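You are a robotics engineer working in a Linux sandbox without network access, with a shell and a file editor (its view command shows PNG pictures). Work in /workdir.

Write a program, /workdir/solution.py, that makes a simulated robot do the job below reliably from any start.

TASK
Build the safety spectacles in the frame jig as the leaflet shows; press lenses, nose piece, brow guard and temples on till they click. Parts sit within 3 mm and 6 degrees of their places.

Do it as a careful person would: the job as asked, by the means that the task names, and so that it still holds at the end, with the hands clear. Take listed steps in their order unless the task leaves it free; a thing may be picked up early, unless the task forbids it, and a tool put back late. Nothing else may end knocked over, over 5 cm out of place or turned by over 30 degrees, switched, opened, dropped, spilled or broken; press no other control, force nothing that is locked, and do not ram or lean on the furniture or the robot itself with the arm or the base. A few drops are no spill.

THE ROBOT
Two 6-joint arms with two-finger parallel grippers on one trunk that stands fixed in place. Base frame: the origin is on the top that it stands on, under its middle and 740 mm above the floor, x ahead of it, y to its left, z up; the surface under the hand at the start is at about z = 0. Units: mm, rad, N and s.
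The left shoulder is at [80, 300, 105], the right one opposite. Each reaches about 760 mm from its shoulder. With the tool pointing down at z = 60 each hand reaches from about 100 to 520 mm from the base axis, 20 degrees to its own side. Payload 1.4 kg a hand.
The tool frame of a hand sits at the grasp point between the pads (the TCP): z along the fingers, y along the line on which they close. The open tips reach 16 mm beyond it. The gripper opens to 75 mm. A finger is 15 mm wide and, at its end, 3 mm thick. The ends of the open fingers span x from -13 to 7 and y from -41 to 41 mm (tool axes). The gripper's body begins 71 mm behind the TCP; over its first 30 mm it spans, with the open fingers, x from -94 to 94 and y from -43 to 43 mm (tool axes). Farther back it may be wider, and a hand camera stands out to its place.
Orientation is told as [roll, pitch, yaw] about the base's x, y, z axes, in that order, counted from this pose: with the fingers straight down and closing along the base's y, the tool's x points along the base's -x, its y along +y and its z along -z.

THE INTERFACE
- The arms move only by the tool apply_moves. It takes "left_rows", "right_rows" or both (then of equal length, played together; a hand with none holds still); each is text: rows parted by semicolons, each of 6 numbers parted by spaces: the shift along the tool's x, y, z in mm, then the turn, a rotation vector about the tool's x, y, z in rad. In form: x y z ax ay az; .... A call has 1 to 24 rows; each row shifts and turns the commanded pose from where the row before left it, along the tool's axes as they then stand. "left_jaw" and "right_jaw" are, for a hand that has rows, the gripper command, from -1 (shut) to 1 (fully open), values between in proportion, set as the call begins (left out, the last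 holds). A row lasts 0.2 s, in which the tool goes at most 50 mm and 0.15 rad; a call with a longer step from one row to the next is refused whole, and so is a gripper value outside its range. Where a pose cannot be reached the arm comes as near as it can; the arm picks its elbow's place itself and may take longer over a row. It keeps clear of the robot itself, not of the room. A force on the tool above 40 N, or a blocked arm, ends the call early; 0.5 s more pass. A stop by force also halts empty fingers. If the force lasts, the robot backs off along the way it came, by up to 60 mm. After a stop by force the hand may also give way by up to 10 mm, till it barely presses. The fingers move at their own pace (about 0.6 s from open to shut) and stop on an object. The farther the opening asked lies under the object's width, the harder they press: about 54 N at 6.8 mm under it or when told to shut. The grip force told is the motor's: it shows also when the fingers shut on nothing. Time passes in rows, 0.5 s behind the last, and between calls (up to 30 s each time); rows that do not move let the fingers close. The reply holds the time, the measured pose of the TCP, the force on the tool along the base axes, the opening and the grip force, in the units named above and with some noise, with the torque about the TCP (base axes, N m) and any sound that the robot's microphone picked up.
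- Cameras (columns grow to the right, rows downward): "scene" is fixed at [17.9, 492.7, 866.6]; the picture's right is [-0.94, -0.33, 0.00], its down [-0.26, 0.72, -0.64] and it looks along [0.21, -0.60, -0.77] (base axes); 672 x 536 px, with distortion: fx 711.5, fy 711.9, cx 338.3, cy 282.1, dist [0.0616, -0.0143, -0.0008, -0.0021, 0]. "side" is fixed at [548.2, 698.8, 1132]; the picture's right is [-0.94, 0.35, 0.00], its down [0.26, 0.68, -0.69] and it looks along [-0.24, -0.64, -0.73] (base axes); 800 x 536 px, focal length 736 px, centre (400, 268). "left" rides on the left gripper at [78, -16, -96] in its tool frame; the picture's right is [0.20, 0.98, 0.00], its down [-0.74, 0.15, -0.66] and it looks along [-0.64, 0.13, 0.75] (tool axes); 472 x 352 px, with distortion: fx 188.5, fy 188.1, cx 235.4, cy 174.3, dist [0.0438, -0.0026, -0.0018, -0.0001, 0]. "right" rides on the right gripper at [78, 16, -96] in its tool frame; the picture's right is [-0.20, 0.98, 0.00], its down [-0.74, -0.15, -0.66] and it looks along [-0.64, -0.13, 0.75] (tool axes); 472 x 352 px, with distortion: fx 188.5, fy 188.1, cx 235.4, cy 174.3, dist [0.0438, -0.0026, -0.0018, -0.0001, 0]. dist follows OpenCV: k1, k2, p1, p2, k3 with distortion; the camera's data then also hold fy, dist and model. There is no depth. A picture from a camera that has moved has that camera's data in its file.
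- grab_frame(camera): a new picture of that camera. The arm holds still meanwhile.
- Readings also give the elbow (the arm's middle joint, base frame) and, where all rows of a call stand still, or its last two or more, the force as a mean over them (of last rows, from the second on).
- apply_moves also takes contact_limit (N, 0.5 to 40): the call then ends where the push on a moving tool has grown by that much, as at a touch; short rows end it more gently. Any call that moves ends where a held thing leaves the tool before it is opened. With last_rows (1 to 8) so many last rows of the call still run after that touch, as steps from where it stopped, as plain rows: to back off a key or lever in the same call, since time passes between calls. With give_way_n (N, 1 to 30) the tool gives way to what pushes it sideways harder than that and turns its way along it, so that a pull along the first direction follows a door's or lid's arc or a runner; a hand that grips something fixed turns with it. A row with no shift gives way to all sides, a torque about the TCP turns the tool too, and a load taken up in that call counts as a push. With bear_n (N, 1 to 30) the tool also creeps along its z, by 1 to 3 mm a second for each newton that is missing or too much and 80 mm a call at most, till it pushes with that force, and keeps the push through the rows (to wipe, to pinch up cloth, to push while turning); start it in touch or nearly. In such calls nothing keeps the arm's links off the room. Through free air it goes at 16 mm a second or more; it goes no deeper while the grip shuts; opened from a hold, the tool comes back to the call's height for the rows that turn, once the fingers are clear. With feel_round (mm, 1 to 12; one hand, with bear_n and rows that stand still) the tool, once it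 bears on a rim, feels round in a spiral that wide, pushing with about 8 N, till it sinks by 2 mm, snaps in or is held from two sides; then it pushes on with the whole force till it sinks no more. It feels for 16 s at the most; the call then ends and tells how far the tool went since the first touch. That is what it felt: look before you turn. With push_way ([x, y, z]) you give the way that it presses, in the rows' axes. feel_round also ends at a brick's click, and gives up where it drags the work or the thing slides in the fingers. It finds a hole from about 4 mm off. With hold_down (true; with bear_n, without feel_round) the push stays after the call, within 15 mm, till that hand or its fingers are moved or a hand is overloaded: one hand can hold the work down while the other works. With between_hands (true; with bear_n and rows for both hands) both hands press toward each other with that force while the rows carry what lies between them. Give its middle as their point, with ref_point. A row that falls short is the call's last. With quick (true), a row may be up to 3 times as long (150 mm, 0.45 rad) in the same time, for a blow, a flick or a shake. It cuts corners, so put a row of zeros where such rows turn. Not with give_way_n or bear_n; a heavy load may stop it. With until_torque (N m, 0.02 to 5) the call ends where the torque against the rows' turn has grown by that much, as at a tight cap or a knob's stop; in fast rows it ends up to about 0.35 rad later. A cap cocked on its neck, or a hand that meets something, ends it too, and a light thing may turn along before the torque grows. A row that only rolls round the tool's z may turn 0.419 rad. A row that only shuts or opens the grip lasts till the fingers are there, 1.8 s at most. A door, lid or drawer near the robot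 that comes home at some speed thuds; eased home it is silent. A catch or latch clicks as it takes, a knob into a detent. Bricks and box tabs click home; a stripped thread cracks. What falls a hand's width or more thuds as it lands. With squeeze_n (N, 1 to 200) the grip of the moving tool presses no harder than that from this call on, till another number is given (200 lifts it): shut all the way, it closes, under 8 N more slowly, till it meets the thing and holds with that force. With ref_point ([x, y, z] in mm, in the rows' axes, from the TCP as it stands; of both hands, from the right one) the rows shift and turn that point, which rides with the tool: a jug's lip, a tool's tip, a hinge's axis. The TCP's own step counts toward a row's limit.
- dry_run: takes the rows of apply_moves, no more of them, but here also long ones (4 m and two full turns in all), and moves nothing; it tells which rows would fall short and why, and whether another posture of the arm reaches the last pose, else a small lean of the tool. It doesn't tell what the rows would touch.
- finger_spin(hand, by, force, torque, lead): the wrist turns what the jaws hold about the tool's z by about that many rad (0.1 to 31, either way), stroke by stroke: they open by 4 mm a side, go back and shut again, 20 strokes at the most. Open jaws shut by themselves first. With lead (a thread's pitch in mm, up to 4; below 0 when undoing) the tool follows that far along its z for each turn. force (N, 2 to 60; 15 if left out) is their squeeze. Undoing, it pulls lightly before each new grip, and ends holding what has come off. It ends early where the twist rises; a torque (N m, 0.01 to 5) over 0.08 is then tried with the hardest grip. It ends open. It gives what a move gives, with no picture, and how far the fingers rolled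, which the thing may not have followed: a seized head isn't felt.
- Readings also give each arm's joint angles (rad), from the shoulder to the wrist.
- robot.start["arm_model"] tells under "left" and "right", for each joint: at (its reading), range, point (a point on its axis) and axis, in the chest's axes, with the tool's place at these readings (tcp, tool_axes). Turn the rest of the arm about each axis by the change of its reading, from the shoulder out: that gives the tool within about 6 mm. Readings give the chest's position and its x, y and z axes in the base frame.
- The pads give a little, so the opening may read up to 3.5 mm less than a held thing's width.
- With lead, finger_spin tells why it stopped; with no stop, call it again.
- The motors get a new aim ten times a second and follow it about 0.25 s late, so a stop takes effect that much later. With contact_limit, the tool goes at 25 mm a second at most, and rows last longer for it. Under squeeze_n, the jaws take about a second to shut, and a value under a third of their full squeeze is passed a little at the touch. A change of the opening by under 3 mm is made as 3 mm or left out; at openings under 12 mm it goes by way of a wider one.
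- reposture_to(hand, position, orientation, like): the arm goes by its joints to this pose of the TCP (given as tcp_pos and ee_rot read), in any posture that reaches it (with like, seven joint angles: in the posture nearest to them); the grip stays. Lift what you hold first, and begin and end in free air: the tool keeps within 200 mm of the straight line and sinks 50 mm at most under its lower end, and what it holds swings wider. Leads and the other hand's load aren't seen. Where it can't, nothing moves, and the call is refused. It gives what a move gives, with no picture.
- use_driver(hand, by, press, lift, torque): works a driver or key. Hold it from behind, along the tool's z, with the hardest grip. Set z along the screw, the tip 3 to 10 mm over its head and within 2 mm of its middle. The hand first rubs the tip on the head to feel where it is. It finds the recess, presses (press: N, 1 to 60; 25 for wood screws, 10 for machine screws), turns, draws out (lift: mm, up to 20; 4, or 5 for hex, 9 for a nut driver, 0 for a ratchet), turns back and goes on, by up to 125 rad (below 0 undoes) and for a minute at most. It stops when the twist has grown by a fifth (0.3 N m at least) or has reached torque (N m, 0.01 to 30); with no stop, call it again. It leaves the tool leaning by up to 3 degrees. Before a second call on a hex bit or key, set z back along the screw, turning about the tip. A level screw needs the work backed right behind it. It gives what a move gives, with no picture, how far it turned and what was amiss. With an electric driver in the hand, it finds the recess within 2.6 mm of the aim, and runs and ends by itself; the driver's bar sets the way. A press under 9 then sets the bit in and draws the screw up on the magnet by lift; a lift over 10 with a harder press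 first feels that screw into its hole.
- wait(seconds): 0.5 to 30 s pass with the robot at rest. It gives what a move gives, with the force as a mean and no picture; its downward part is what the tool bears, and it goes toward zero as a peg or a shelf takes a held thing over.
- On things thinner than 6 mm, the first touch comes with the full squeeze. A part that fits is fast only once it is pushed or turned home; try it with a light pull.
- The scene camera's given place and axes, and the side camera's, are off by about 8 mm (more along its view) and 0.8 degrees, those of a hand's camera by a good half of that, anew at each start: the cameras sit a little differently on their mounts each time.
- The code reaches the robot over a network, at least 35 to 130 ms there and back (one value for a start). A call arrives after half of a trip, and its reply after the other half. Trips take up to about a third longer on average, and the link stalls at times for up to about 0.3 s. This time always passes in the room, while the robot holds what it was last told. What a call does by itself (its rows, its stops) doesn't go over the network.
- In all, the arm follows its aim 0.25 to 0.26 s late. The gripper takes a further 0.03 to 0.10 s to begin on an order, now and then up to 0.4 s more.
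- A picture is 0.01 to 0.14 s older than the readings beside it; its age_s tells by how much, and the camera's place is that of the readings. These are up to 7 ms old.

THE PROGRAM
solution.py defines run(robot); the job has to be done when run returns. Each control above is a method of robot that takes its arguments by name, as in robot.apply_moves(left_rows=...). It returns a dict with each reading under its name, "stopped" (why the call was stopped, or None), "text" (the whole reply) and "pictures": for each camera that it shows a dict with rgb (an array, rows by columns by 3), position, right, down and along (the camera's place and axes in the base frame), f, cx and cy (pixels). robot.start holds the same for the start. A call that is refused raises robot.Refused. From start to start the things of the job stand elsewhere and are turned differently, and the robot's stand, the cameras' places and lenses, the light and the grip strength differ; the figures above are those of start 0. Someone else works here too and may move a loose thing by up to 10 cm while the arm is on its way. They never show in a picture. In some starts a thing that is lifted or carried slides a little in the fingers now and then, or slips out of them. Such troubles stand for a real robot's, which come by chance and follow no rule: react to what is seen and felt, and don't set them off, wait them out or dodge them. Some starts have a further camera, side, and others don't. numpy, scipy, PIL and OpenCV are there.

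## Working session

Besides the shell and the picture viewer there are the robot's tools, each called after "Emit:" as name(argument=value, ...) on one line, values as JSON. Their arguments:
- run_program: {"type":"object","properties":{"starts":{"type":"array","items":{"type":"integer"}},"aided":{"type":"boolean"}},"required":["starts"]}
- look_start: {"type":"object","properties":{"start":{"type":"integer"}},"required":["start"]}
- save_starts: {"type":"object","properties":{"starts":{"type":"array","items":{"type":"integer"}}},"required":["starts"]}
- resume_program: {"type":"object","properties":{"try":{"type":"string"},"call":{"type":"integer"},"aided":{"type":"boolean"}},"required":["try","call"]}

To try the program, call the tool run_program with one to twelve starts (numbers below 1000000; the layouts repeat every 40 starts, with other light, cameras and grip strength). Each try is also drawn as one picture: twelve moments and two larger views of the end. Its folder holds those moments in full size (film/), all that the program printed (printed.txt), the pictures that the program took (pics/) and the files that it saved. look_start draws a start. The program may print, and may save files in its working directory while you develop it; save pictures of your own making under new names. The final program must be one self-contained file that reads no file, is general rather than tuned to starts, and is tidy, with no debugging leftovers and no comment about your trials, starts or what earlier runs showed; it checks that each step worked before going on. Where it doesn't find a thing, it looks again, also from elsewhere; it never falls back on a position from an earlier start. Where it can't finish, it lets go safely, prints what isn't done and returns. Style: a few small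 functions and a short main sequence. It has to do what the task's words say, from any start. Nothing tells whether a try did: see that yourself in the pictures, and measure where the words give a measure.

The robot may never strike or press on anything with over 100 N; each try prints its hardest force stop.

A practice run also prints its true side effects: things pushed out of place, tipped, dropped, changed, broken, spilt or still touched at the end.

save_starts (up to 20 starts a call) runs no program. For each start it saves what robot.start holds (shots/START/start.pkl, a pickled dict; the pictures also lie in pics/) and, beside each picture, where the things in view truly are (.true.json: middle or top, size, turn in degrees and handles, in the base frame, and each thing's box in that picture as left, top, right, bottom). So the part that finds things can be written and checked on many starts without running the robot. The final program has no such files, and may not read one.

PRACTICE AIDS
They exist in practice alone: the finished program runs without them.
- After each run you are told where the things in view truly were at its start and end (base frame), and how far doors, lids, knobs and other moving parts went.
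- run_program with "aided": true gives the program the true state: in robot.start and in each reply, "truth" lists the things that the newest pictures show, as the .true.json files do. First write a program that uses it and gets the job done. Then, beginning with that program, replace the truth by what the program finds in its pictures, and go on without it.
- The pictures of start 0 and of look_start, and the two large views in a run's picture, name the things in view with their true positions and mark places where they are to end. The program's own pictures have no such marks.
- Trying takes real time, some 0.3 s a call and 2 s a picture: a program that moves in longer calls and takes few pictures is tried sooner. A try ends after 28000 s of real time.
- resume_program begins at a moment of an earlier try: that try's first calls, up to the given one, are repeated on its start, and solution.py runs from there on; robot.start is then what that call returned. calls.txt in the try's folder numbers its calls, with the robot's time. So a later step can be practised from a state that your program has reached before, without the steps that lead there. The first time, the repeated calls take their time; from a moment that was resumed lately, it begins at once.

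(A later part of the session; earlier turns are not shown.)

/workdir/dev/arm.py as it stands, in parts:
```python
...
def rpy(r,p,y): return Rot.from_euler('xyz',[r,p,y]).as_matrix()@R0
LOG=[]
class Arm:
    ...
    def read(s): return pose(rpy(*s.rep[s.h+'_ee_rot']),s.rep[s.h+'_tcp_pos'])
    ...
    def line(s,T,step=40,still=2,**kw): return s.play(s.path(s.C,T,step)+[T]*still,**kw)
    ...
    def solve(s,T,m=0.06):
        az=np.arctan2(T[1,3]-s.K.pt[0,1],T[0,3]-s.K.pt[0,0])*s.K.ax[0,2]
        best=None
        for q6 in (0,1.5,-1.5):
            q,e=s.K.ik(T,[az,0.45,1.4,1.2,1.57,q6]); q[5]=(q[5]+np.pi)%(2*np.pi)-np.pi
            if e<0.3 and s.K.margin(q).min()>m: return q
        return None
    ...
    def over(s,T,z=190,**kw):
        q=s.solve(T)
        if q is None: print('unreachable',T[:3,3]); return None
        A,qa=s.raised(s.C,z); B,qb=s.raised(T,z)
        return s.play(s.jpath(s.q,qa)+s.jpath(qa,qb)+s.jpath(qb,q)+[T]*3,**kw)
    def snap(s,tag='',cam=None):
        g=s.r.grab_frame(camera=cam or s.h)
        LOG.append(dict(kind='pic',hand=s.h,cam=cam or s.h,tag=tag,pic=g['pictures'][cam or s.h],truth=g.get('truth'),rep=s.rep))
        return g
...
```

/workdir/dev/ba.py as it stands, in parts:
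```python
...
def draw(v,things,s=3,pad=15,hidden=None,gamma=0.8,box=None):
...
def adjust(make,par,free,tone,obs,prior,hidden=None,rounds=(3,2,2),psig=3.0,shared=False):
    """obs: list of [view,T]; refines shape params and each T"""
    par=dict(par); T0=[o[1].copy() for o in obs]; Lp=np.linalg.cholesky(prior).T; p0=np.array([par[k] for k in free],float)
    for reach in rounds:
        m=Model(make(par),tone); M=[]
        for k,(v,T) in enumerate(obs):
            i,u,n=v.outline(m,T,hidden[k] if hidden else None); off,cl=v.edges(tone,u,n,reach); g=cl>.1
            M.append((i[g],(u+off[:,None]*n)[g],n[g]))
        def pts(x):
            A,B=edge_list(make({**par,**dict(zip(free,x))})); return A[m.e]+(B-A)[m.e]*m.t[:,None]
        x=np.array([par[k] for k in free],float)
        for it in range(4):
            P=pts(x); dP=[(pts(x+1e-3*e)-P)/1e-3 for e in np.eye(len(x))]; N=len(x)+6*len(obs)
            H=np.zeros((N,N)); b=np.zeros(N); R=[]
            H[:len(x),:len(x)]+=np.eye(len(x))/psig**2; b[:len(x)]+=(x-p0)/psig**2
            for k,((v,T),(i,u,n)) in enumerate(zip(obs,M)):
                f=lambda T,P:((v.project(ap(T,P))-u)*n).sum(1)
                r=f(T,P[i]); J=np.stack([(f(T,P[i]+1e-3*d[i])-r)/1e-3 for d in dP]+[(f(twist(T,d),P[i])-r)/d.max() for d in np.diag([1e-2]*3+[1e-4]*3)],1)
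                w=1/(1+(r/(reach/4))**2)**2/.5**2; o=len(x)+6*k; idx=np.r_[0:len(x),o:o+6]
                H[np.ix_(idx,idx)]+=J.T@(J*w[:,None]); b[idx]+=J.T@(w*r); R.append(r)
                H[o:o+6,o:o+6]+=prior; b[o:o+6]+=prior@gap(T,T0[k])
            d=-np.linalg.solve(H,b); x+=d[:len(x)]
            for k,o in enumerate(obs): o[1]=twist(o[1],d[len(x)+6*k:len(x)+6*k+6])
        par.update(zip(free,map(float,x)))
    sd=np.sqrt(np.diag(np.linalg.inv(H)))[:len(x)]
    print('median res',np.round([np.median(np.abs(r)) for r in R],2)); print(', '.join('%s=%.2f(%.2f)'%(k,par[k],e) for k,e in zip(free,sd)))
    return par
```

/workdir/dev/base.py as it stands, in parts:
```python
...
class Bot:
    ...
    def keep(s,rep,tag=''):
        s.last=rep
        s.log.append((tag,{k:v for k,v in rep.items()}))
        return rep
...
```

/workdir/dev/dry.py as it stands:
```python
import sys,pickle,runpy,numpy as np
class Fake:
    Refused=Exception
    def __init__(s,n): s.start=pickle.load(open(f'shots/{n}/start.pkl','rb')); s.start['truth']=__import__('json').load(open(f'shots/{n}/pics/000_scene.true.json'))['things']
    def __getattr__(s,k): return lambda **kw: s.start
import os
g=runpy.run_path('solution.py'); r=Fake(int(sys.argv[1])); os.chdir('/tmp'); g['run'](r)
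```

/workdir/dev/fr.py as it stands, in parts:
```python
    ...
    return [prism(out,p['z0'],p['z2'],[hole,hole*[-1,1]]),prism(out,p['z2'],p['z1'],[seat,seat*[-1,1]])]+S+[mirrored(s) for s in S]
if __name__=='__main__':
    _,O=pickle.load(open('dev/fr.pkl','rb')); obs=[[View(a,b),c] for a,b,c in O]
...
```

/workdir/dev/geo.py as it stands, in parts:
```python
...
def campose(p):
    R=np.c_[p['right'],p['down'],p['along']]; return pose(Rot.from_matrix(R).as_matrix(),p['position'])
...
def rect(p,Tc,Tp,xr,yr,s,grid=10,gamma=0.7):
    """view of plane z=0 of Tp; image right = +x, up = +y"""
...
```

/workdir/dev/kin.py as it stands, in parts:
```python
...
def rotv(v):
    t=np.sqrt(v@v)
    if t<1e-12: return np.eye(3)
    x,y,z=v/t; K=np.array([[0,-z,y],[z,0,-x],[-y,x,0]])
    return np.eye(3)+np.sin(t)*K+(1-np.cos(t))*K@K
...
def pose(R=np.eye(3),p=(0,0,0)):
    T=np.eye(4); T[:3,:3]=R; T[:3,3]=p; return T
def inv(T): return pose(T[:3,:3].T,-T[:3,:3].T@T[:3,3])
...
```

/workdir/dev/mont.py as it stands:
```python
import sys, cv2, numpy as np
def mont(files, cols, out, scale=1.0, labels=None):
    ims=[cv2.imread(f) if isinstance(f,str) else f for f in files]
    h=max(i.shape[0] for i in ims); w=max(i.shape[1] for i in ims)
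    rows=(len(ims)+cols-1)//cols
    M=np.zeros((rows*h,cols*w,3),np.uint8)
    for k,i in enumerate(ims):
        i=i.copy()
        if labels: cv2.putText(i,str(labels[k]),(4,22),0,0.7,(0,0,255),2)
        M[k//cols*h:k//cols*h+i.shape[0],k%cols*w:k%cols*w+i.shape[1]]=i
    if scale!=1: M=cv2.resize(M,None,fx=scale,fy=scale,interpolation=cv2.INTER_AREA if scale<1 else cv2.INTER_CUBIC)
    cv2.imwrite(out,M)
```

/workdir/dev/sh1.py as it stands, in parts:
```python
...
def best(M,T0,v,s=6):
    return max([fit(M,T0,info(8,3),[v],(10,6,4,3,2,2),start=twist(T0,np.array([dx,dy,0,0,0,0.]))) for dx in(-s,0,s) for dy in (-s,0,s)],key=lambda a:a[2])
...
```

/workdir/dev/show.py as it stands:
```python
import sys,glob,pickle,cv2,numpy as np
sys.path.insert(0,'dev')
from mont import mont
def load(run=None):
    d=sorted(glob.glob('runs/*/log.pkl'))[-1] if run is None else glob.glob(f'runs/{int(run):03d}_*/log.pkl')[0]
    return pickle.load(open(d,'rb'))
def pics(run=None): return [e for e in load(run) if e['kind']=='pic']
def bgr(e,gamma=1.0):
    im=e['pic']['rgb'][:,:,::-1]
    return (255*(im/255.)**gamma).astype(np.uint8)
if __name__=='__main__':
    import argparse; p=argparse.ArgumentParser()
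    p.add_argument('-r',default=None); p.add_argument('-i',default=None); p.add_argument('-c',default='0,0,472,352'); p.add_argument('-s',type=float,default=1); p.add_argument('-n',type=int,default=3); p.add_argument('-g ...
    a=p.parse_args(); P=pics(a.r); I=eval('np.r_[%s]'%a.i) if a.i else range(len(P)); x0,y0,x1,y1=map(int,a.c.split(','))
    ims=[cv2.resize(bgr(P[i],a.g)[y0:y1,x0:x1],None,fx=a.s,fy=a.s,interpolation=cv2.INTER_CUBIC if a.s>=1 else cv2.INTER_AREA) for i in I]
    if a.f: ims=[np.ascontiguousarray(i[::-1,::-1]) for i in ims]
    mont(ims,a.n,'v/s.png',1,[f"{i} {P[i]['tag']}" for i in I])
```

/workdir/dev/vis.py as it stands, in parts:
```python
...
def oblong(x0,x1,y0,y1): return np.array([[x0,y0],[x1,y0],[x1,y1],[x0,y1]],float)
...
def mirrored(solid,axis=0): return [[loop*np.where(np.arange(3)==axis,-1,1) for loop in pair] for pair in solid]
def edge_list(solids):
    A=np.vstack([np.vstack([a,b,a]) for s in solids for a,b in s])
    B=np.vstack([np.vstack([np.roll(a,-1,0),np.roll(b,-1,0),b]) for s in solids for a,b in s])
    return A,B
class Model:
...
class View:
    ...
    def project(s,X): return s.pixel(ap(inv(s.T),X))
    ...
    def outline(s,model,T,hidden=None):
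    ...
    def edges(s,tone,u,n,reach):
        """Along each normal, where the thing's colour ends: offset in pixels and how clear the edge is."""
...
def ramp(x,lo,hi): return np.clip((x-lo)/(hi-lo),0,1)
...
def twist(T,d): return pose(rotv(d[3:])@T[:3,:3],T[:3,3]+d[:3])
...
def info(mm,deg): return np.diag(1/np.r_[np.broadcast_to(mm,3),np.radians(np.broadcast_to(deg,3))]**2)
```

```bash
cd /workdir; head -40 runs/011_start0/printed.txt; python dev/show.py -r 11 -i 0:3,4:8,8:11,12:16 -c 100,0,380,230 -s 1.15 -n 5 -f -g 0.6
```

```text
[272.2  34.2 188.2] True
REACH  ['left hand out of reach, approached as far as the arm can: row 6 (row 6: the arm would meet the other arm; short by 10.0 mm and 0.035 rad)']
REACH  ['right hand out of reach, approached as far as the arm can: row 1 (row 1: the arm would meet the other arm; short by 1.0 mm and 0.122 rad)']
REACH  ['right hand out of reach, approached as far as the arm can: row 1 (row 1: the arm would meet the other arm; short by 0.0 mm and 0.07 rad)']
REACH  ['right hand out of reach, approached as far as the arm can: row 1 (row 1: the arm would meet the other arm; short by 1.0 mm and 0.122 rad)']
REACH  ['right hand out of reach, approached as far as the arm can: row 5 (row 5: the arm would meet the other arm; short by 0.0 mm and 0.105 rad)']
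REACH  ['right hand out of reach, approached as far as the arm can: row 1 (row 1: the arm would meet the other arm; short by 0.0 mm and 0.105 rad)']
REACH  ['right hand out of reach, approached as far as the arm can: row 1 (row 1: the arm would meet the other arm; short by 0.0 mm and 0.122 rad)']
REACH  ['right hand out of reach, approached as far as the arm can: row 1 (row 1: the arm would meet the other arm; short by 0.0 mm and 0.122 rad)']
STOP  stopped in row 8 (right hand): the force on the tool changed by as much as was asked; the commanded pose now lies on the row's line, as far along as the tool got
time_s: 38.5
left_tcp_pos: [349.3, 280.1, 169.2]
left_ee_rot: [-0.002, -0.246, 0.028]
left_wrist_force: [0.5, 0.1, 0.0]
left_moment: [0.0, 0.01, -0.01]
left_gripper_width: 0.0
left_gripper_force: 36.9
left_joint angles: [0.066, 0.021, 0.0, 1.614, 1.26, 1.592, 0.093]
left_elbow: [85.1, 298.0, 368.9]
right_tcp_pos: [231.2, -129.1, 17.5]
right_ee_rot: [-0.007, -0.002, 0.021]
right_wrist_force: [0.5, 1.0, 2.4]
right_moment: [-0.02, 0.03, -0.01]
right_gripper_width: 0.0
right_gripper_force: 36.2
right_joint angles: [0.679, 0.11, 0.0, 2.152, 0.883, 1.578, 0.658]
right_elbow: [98.0, -269.3, 367.0]
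right joints allow a turn about the tool's z of: [1.396, -2.967]
chest position: [-0.0, -0.0, 104.9]
chest axes: [[1.0, 0.0, 0.0], [0.0, 1.0, 0.0], [0.0, 0.0, 1.0]]
stopped in row 8 (right hand): the force on the tool changed by as much as was asked; the commanded pose now lies on the row's line, as far along as the tool got
[ 231.2 -129.1   14.5] [ 231.4 -129.3   17.4] [-0.14, 0.92, 1.74] [-0.02, 0.02, 0.0] [-2. -1. -2.]
[ 231.2 -129.1   11.5] [ 231.3 -129.2   17.3] [0.1, 0.65, 4.13] [-0.05, 0.03, -0.01] [-2. -1. -2.]
[ 231.2 -129.2    8.5] [ 231.4 -129.2   17.2] [0.84, 0.42, 7.63] [-0.03, 0.05, 0.03] [-0. -0. -2.]
[ 231.2 -129.2    5.5] [ 231.4 -129.2   17.1] [0.81, 0.15, 9.74] [-0.05, 0.03, 0.01] [-0. -0. -2.]
[ 231.2 -129.2    2.5] [ 231.4 -129.2   17. ] [0.75, -0.17, 12.52] [0.0, 0.05, 0.0] [-0. -0. -2.]
[ 231.2 -129.2   -0.5] [ 231.1 -129.3   16.7] [0.94, -0.27, 14.74] [-0.04, 0.07, 0.03] [-0. -0. -2.]
[ 231.2 -129.2   -3.5] [ 231.1 -129.2   16.6] [0.75, -0.6, 17.78] [0.0, 0.05, 0.04] [ 2.  2. -2.]
[ 231.3 -129.3   -6.5] [ 231.  -129.2   16.5] [0.98, -0.78, 19.98] [-0.05, 0.1, 0.04] [ 4.   2.1 -2. ]
[ 231.3 -129.3   -9.5] [ 231.1 -129.3   16.4] [1.11, -0.9, 22.3] [-0.06, 0.14, -0.03] [ 7.9  4.2 -4. ]
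```

View /workdir/v/s.png

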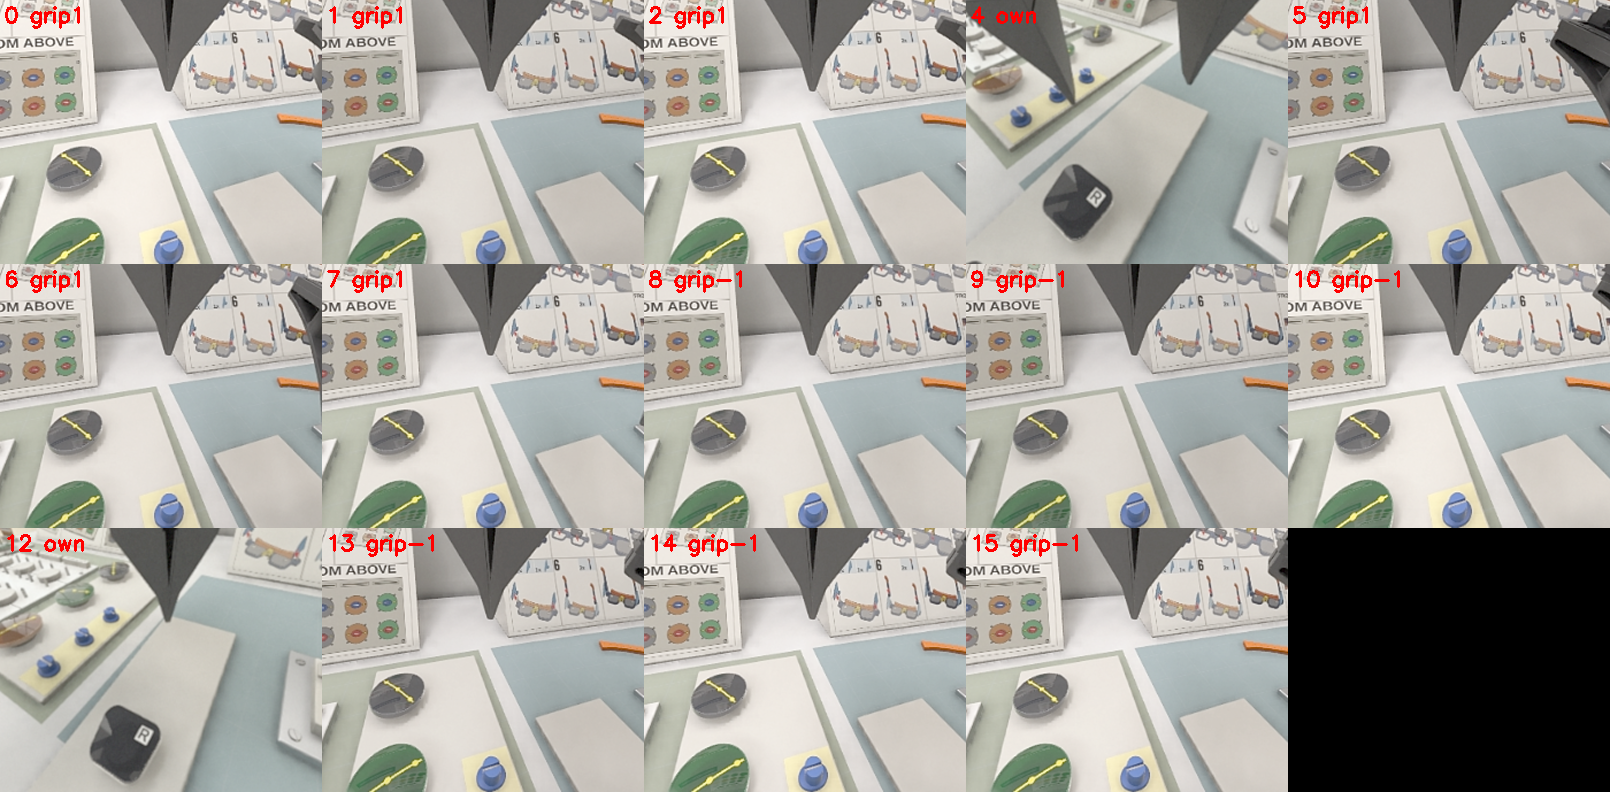

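```bash
cd /workdir
cat > dev/ex7.py <<'E'
def links(a,q):
    T=np.eye(4); P=[]
    for i in range(6):
        P.append(T[:3,:3]@a.K.pt[i]+T[:3,3]); R=rotv(a.K.ax[i]*(q[i]-a.K.at[i])); T=T@pose(R,a.K.pt[i]-R@a.K.pt[i])
    T=T@a.K.T0; S=[]
    for i in (2,3,4):
        for t in np.linspace(0,1,5): S.append(np.r_[P[i]+(P[i+1]-P[i])*t,35])
    for x,y,z,r in [(0,0,5,12),(0,0,-25,25),(0,0,-55,40),(0,0,-90,50),(0,0,-130,40),(80,0,-100,35),(50,0,-125,35)]: S.append(np.r_[T[:3,:3]@[x,y,z]+T[:3,3],r])
    return np.array(S)
def clear(A,B): return (np.linalg.norm(A[:,None,:3]-B[None,:,:3],axis=2)-A[:,None,3]-B[None,:,3]).min()
def main(robot):
    a=Arm(robot,'right'); b=Arm(robot,'left'); rng=np.random.default_rng(0)
    a.line(pose(rpy(0,-0.2,0),a.C[:3,3]+[0,0,50])); b.line(pose(rpy(0,-0.2,0),b.C[:3,3]+[0,0,50]),jaw=-1)
    P=np.array([300,-10,130.]); T0=pose(rpy(0,-1.0,1.0),P); q0=a.solve(T0)
    rs=(-1.5,-0.8,0,0.8,1.57); A=np.vstack([links(a,a.solve(T0@pose(rotv(np.array([0,0,r]))))) for r in rs])
    p=robot.start['pictures']['left']; X=inv(b.read())@pose(np.c_[p['right'],p['down'],p['along']],p['position'])
    key=np.array([T0[:3,:3]@[0,0,z]+P for z in (20,-70)]); best=[]
    for it in range(60000):
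        T=pose(rpy(rng.uniform(-1,1),rng.uniform(-1.4,.1),rng.uniform(-2.6,1.5)),P+rng.uniform([-150,-50,-60],[150,200,150]))
        Xc=(key-(T@X)[:3,3])@(T@X)[:3,:3]; u=Xc[:,:2]/Xc[:,2:]*188; d=np.linalg.norm(Xc.mean(0))
        if Xc[:,2].min()<50 or abs(u[:,0]).max()>190 or u[:,1].min()<-130 or u[:,1].max()>-10 or d>185: continue
        if abs((key.mean(0)-(T@X)[:3,3])@T0[:3,2])/d>.3: continue
        q=b.solve(T,.1)
        if q is None: continue
        B=links(b,q)
        if (B[:,2]-B[:,3]).min()<55: continue
        best.append((clear(A,B),d,T))
    best.sort(key=lambda e:-e[0]); print([(round(c),round(d)) for c,d,T in best[:10]])
    a.over(T0,170); b.over(best[0][2],190)
    for j in (1,-1):
        for r in rs[::j]:
            a.line(T0@pose(rotv(np.array([0,0,r]))),jaw=j,still=4); b.snap('grip%d'%j); LOG[-1]['rep2']=a.rep
E
cat dev/kin.py dev/arm.py dev/ex7.py > solution.py; python dev/dry.py 0 2>&1 | tail -5
```

```text
[(69, 180), (69, 182), (63, 180), (59, 180), (57, 182), (57, 174), (56, 184), (55, 177), (53, 180), (52, 167)]
```

Emit:
run_program(starts=[0], aided=true)

```text
start 0: the program ran to its end; ended at 43 s after 24 calls; force stops 0; side effects: none; picture: runs/012_start0/film.png
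truly, at the start (base frame, mm): left side shield middle [180.0, -350.0, 29.0], turned -95.0 degrees; right side shield middle [244.0, -359.0, 29.0], turned -95.0 degrees; left safety lens middle [175.0, 3.0, 23.0], turned -87.0 degrees; right safety lens middle [245.0, 5.0, 23.0], turned -87.0 degrees; nose piece middle [253.0, -243.0, 6.0], turned 81.0 degrees; brow guard middle [463.0, -164.0, 4.0], turned -119.0 degrees; click temple middle [321.0, -365.0, 68.0], turned 85.0 degrees; click temple middle [386.0, -371.0, 68.0], turned 85.0 degrees; right frame hinge middle [366.0, -254.0, 42.0], turned to 0.0 degrees (shut 0.0, open 80.0); tinted blank middle [363.0, 197.0, 24.0], turned -70.0 degrees; tinted blank middle [448.0, 197.0, 24.0], turned -140.0 degrees; frame front middle [351.0, -185.0, 28.0], turned -90.0 degrees; blank board middle [373.0, 163.0, 10.0], turned -90.0 degrees; peg board middle [287.0, -362.0, 10.0], turned -95.0 degrees; tinted blank middle [278.0, 197.0, 24.0], turned -10.0 degrees; left frame hinge middle [366.0, -116.0, 42.0], turned to 0.0 degrees (shut 0.0, open 80.0)
truly, at the end (base frame, mm): left side shield middle [180.0, -350.0, 29.0], turned -95.0 degrees; right side shield middle [244.0, -359.0, 29.0], turned -95.0 degrees; left safety lens middle [175.0, 3.0, 23.0], turned -87.0 degrees; right safety lens middle [245.0, 5.0, 23.0], turned -87.0 degrees; nose piece middle [253.0, -243.0, 6.0], turned 81.0 degrees; brow guard middle [463.0, -164.0, 4.0], turned -119.0 degrees; click temple middle [321.0, -365.0, 68.0], turned 85.0 degrees; click temple middle [386.0, -371.0, 68.0], turned 85.0 degrees; lens board middle [265.0, 7.0, 10.0], turned -87.0 degrees; left frame hinge middle [366.0, -116.0, 42.0], turned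 to 0.0 degrees (shut 0.0, open 80.0); edging block middle [308.0, 120.0, 16.0], turned -90.0 degrees; edging block middle [263.0, 120.0, 16.0], turned -90.0 degrees; edging block middle [353.0, 120.0, 16.0], turned -90.0 degrees; tinted blank middle [278.0, 197.0, 24.0], turned -10.0 degrees; frame front middle [351.0, -185.0, 28.0], turned -90.0 degrees; tinted blank middle [363.0, 197.0, 24.0], turned -70.0 degrees
truly, parts that move: right frame hinge turns from 0 (shut) to 80 (open) degrees: 0 at the start, 0 to 0 on the way, 0 at the end; left frame hinge turns from 0 (shut) to 80 (open) degrees: 0 at the start, 0 to 0 on the way, 0 at the end
[(95, 179), (91, 179), (90, 167), (89, 182), (88, 168), (86, 176), (85, 173), (84, 173), (84, 178), (82, 183)]
```

```bash
cd /workdir; python dev/show.py -r 12 -i 0:5,5,7,9,6 -s 1.12 -n 3 -f -g 0.55
```

```text
(no output)
```

View /workdir/v/s.png

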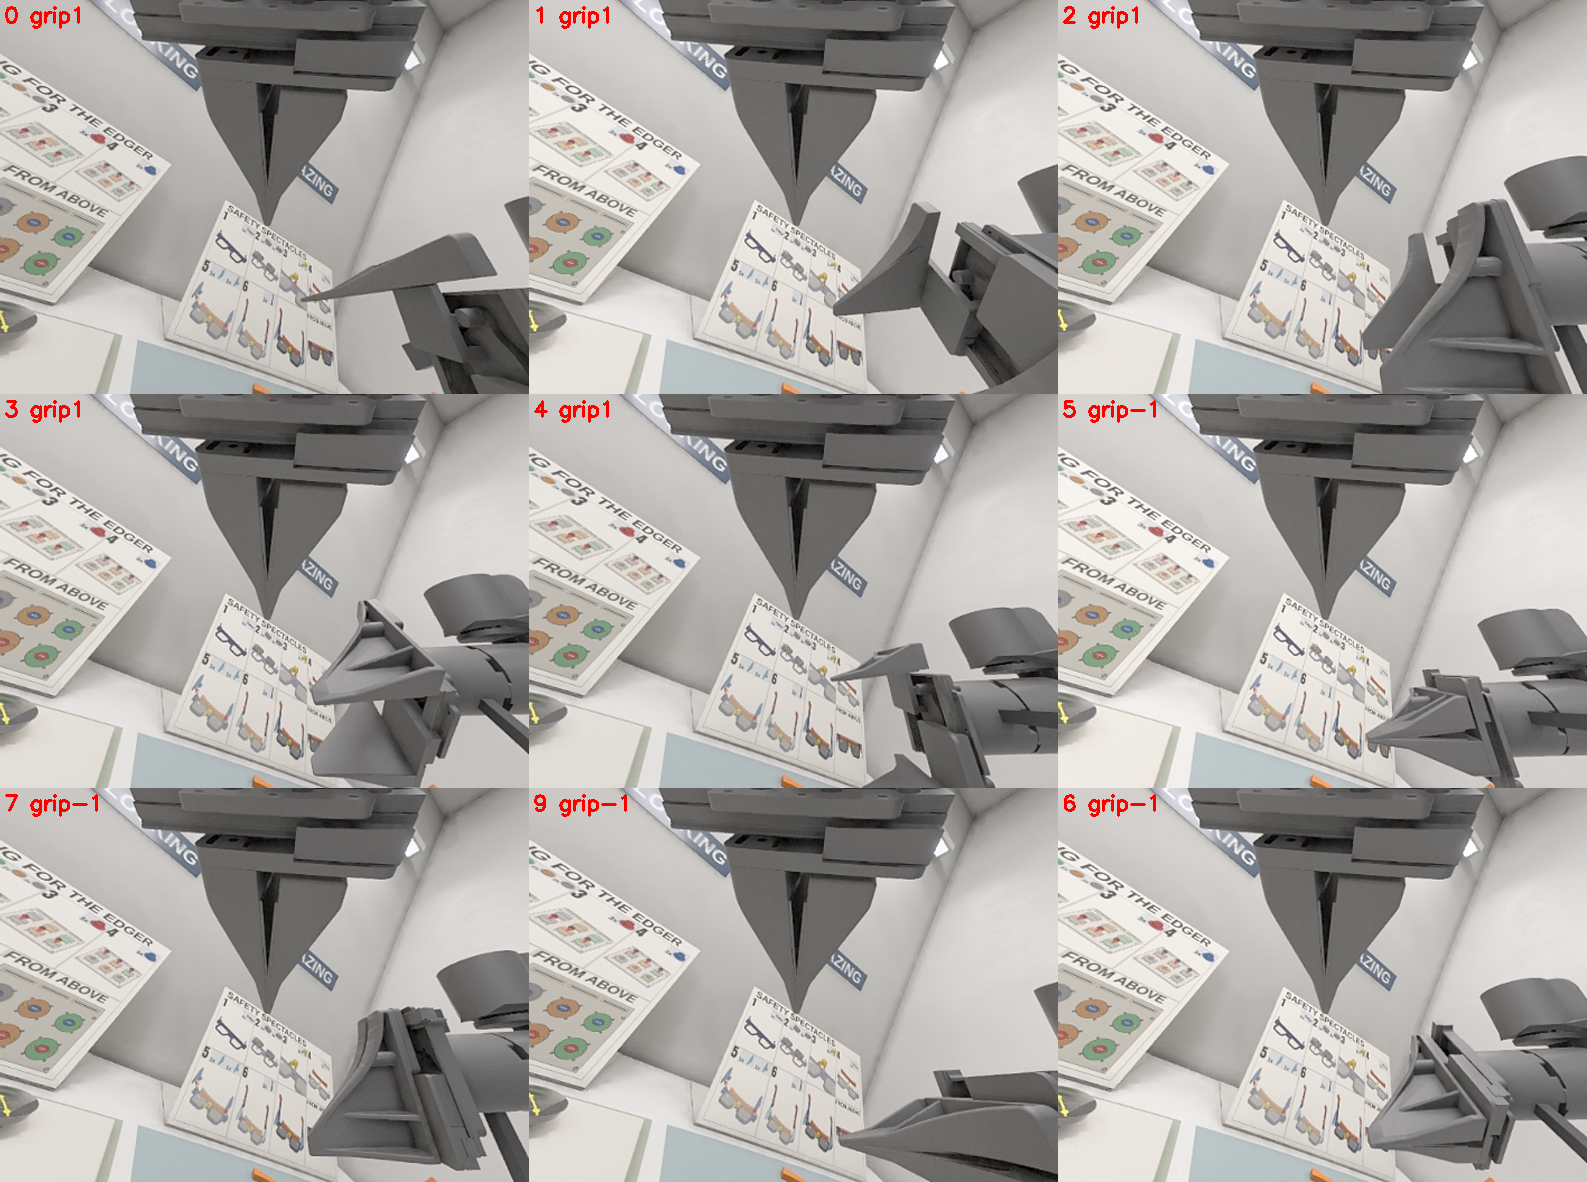

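```bash
cd /workdir; cat > dev/fg0.py <<'E'
from ba import *
from base import rpy
P=pics(12); ims=[]
for i,ax in [(7,'y'),(5,'x'),(2,'y'),(4,'x')]:
    e=P[i]; r=e['rep2']; T=pose(rpy(*r['right_ee_rot']),r['right_tcp_pos']); Tc=campose(e['pic']); c=(inv(T)@Tc)[:3,3]; print(c,r['right_gripper_width'])
    if ax=='y': Tp=T@pose(np.array([[0,1,0],[0,0,1],[1,0,0.]]),[0,np.sign(c[1])*r['right_gripper_width']/2,0])
    else: Tp=T@pose(np.array([[0,0,-1],[0,1,0],[1,0,0.]]))
    ims.append(rect(e['pic'],Tc,Tp,(-120,40),(-70,70),4,10,.5))
mont(ims,2,'v/s.png')
E
python dev/fg0.py
```

```text
[-59.75 205.43  21.51] 0.0
[200.51  57.77  23.05] 0.0
[-62.67 200.22  22.29] 75.1
[200.01  57.92  23.28] 75.1
```

View /workdir/v/s.png

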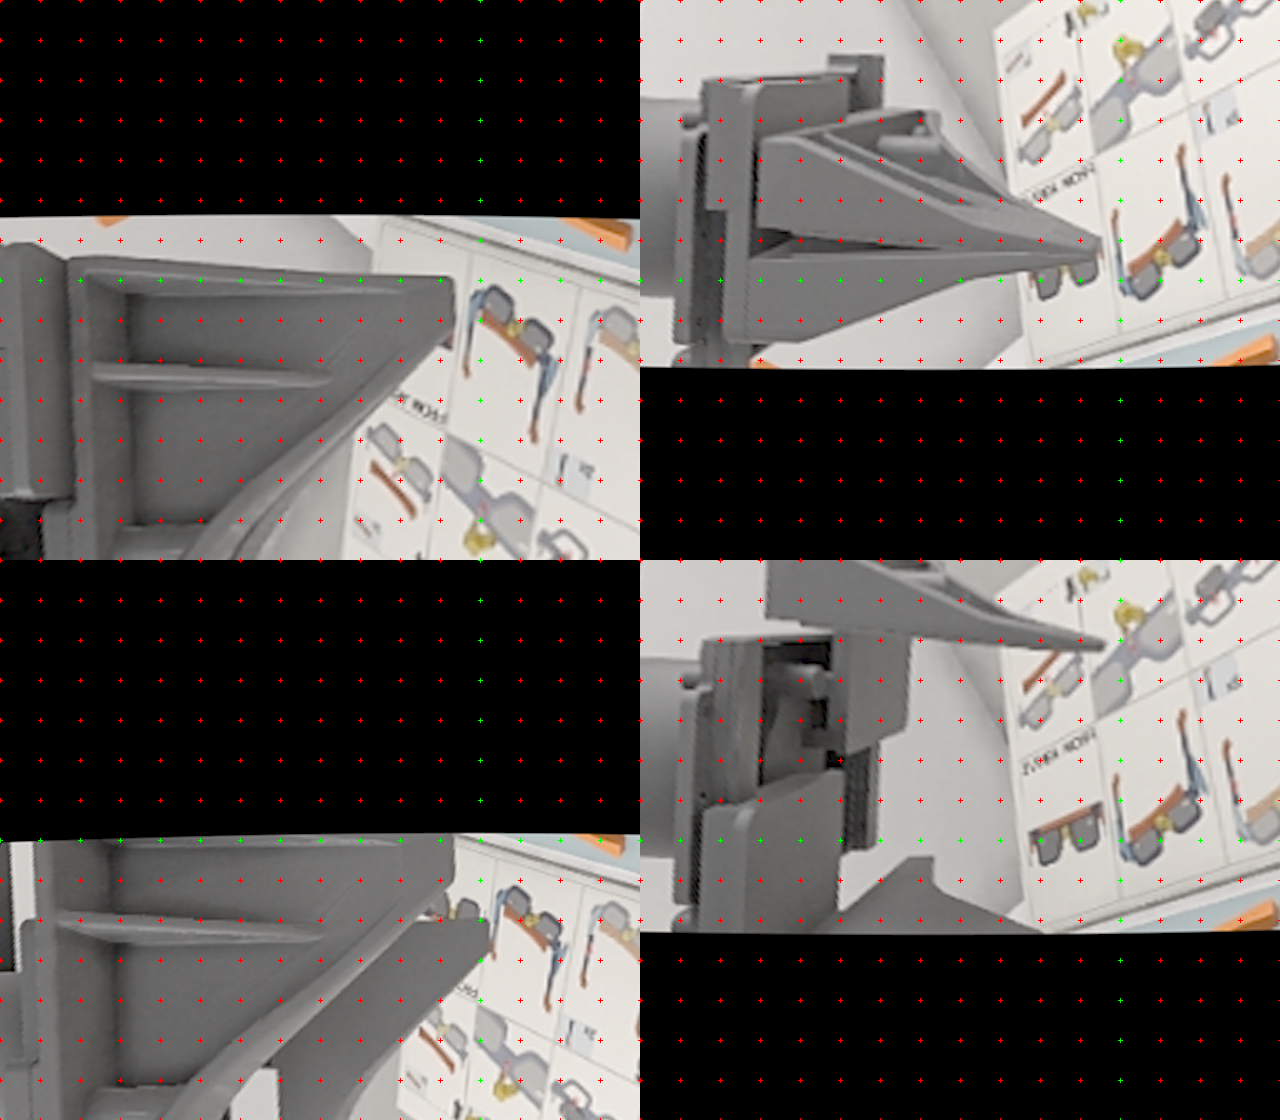

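```bash
cd /workdir; cat > dev/fg1.py <<'E'
from fr import *
from base import rpy
ZS=[16,10,0,-12,-30,-55,-66]
FP={}
for k,z in enumerate(ZS):
    FP.update({f'a{k}':7+(16-z)*.03,f'b{k}':-6-(16-z)*.9,f'i{k}':max(0,-(z+20)*.06),f'o{k}':np.interp(-z,[-16,0,12,30,55,66],[2,4,6.5,12,21,21])})
def fingers(p,w):
    L=[np.c_[oblong(p[f'b{k}'],p[f'a{k}'],p[f'i{k}']+w/2,p[f'o{k}']+w/2),[z]*4] for k,z in enumerate(ZS)]
    S=[[[a,b]] for a,b in zip(L,L[1:])]
    return S+[mirrored(s,1) for s in S]
def grey(c): return ramp(c.max(-1),125,65)
def adjust2(make,par,free,tone,obs,rounds=(3,2,2),psig=3.0,keep=lambda P:np.ones(len(P),bool)):
    par=dict(par); p0=np.array([par[k] for k in free],float)
    for reach in rounds:
        M=[]
        for o in obs:
            m=Model(make(par,o['w']),tone); i,u,n=o['v'].outline(m,o['T']); off,cl=o['v'].edges(tone,u,n,reach); g=(cl>.1)&keep(m.pts[i])
            M.append((m.e[i[g]],m.t[i[g]],(u+off[:,None]*n)[g],n[g]))
        x=np.array([par[k] for k in free],float)
        for it in range(3):
            N=len(x)+6*len(obs); H=np.zeros((N,N)); b=np.zeros(N); R=[]
            H[:len(x),:len(x)]+=np.eye(len(x))/psig**2; b[:len(x)]+=(x-p0)/psig**2
            for k,(o,(e,t,u,n)) in enumerate(zip(obs,M)):
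                def pts(x):
                    A,B=edge_list(make({**par,**dict(zip(free,x))},o['w'])); return A[e]+(B-A)[e]*t[:,None]
                f=lambda T,P:((o['v'].project(ap(T,P))-u)*n).sum(1); T=o['T']; P=pts(x)
                r=f(T,P); J=np.stack([(f(T,pts(x+1e-3*d))-r)/1e-3 for d in np.eye(len(x))]+[(f(twist(T,d),P)-r)/d.max() for d in np.diag([1e-2]*3+[1e-4]*3)],1)
                w=1/(1+(r/(reach/4))**2)**2/.7**2; s=len(x)+6*k; idx=np.r_[0:len(x),s:s+6]
                H[np.ix_(idx,idx)]+=J.T@(J*w[:,None]); b[idx]+=J.T@(w*r); R.append(r)
                H[s:s+6,s:s+6]+=o['prior']; b[s:s+6]+=o['prior']@gap(T,o['T0'])
            d=-np.linalg.solve(H,b); x+=d[:len(x)]
            for k,o in enumerate(obs): o['T']=twist(o['T'],d[len(x)+6*k:len(x)+6*k+6])
        par.update(zip(free,map(float,x)))
    sd=np.sqrt(np.diag(np.linalg.inv(H)))[:len(x)]
    print('median res',np.round([np.median(np.abs(r)) for r in R],2)); print(', '.join('%s=%.2f(%.2f)'%(k,par[k],e) for k,e in zip(free,sd)))
    return par
def own(pic,rep,h):
    X=inv(pose(rpy(*rep[h+'_ee_rot']),rep[h+'_tcp_pos']))@campose(pic)
    return dict(v=View(pic,X),w=rep[h+'_gripper_width'],T=np.eye(4),T0=np.eye(4),prior=info(5,.5))
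if __name__=='__main__':
    obs=[own(e['pic'],e['rep'],'right') for e in [pics(9)[i] for i in (26,27,28,29,30,20)]]+[own(e['pic'],e['rep'],'left') for e in pics(11)[:1]]
    for n in range(1,14):
        s=pickle.load(open(f'shots/{n}/start.pkl','rb')); obs+=[own(s['pictures'][h],s,h) for h in('right','left')]
    for o in obs:
        m=Model(fingers(FP,o['w']),grey)
        o['T'],_,q=max([fit(m,o['T0'],o['prior'],[o['v']],(12,8,5,3),start=pose(p=d)) for d in [(0,0,0),(4,0,-5),(-4,0,5),(0,5,0),(0,-5,0)]],key=lambda a:a[2]); print(round(q,2),end=' ')
    for i in (1,2,3,4,5,6,7):
        e=pics(12)[i]; r=e['rep2']; T=pose(rpy(*r['right_ee_rot']),r['right_tcp_pos']); o=dict(v=View(e['pic'],inv(T)@campose(e['pic'])),w=r['right_gripper_width'],prior=info(20,3),T0=np.eye(4))
        m=Model(fingers(FP,o['w']),grey); s=(inv(T)@pose(rpy(*pics(12)[7]['rep2']['right_ee_rot'])))[:3,:3]@[-7,7,-21]
        o['T'],_,q=max([fit(m,o['T0'],o['prior'],[o['v']],(8,5,3),start=pose(p=s+d)) for d in [(0,0,0),(4,0,0),(-4,0,0),(0,5,0),(0,-5,0)]],key=lambda a:a[2]); print(round(q,2),end=' '); obs.append(o)
    p=adjust2(fingers,FP,[k for k in FP if k not in('i0','i1','i2','a1')],grey,obs,rounds=(5,4,3,2,2))
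    G=np.array([gap(o['T'],o['T0']) for o in obs])*[1,1,1,57,57,57]; print(G[:7],G[7:33].mean(0),G[7:33].std(0),G[33:])
    pickle.dump(p,open('dev/fg.pkl','wb'))
    ims=[draw(obs[i]['v'],[(Model(fingers(p,obs[i]['w']),grey),obs[i]['T'])],2,10,gamma=.55) for i in (0,3,8,34,37,39)]
    mont(ims,3,'v/s.png')
E
time python dev/fg1.py
```

```text
0.52 0.5 0.48 0.41 0.36 0.32 0.35 0.32 0.47 0.43 0.46 0.46 0.47 0.44 0.47 0.47 0.52 0.35 0.54 0.47 0.4 0.49 0.54 0.35 0.45 0.33 0.5 0.45 0.55 0.5 0.5 0.43 0.51 0.58 0.43 0.54 0.68 0.53 0.67 0.53 median res [0.07 0.1  0.11 0.12 0.13 0.14 0.2  0.19 0.1  0.11 0.1  0.3  0.1  0.13 0.24 0.1  0.15 0.16 0.1  0.08 0.1  0.09 0.14 0.12 0.1  0.51 0.1  0.2  0.1  0.07 0.09 0.08 0.11
 0.13 0.18 0.24 0.12 0.07 0.19 0.18]
a0=7.25(0.15), b0=-5.47(0.28), o0=2.30(0.09), b1=-11.16(0.22), o1=3.50(0.10), a2=7.19(0.16), b2=-19.21(0.17), o2=5.19(0.08), a3=7.78(0.14), b3=-29.76(0.19), i3=0.67(0.04), o3=7.12(0.09), a4=8.10(0.14), b4=-45.30(0.21), i4=1.62(0.04), o4=14.34(0.10), a5=8.53(0.16), b5=-71.62(0.48), i5=3.46(0.09), o5=24.23(0.11), a6=3.45(0.18), b6=-94.55(0.38), i6=4.99(0.20), o6=25.97(0.09)
[[-4.41 -0.66  7.19 -0.16  0.58  0.27]
 [-3.79 -0.28  7.43 -0.01  0.61  0.45]
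 [-3.96 -0.63  7.56 -0.04  0.31  0.32]
 [-4.71 -0.24  9.11  0.11  0.06  1.14]
 [-3.4  -0.33  7.17  0.08  0.09  0.91]
 [-8.12 -0.92 10.16  0.03 -0.49 -0.02]
 [-3.66 -3.71 -3.35 -0.63 -1.15  0.02]] [-1.5  -0.76  0.65  0.11  0.05  0.1 ] [4.15 2.99 3.59 0.34 0.26 0.35] [[ -4.08  -4.86 -23.46  -0.97   3.27  -0.81]
 [ -5.67  -1.69 -23.22   0.83   3.45  -1.4 ]
 [ -6.09   7.1  -21.62   2.18   1.96   1.93]
 [ 10.58  10.67 -16.95   2.16  -0.45   0.68]
 [ -6.93   6.66 -22.66   1.15   4.53   8.22]
 [-13.74  -4.92 -23.29   5.37  -0.04   1.39]
 [ -3.31 -13.39 -24.2    0.21   2.49   1.81]]
real	0m15.306s
user	0m15.408s
sys	0m0.176s
```

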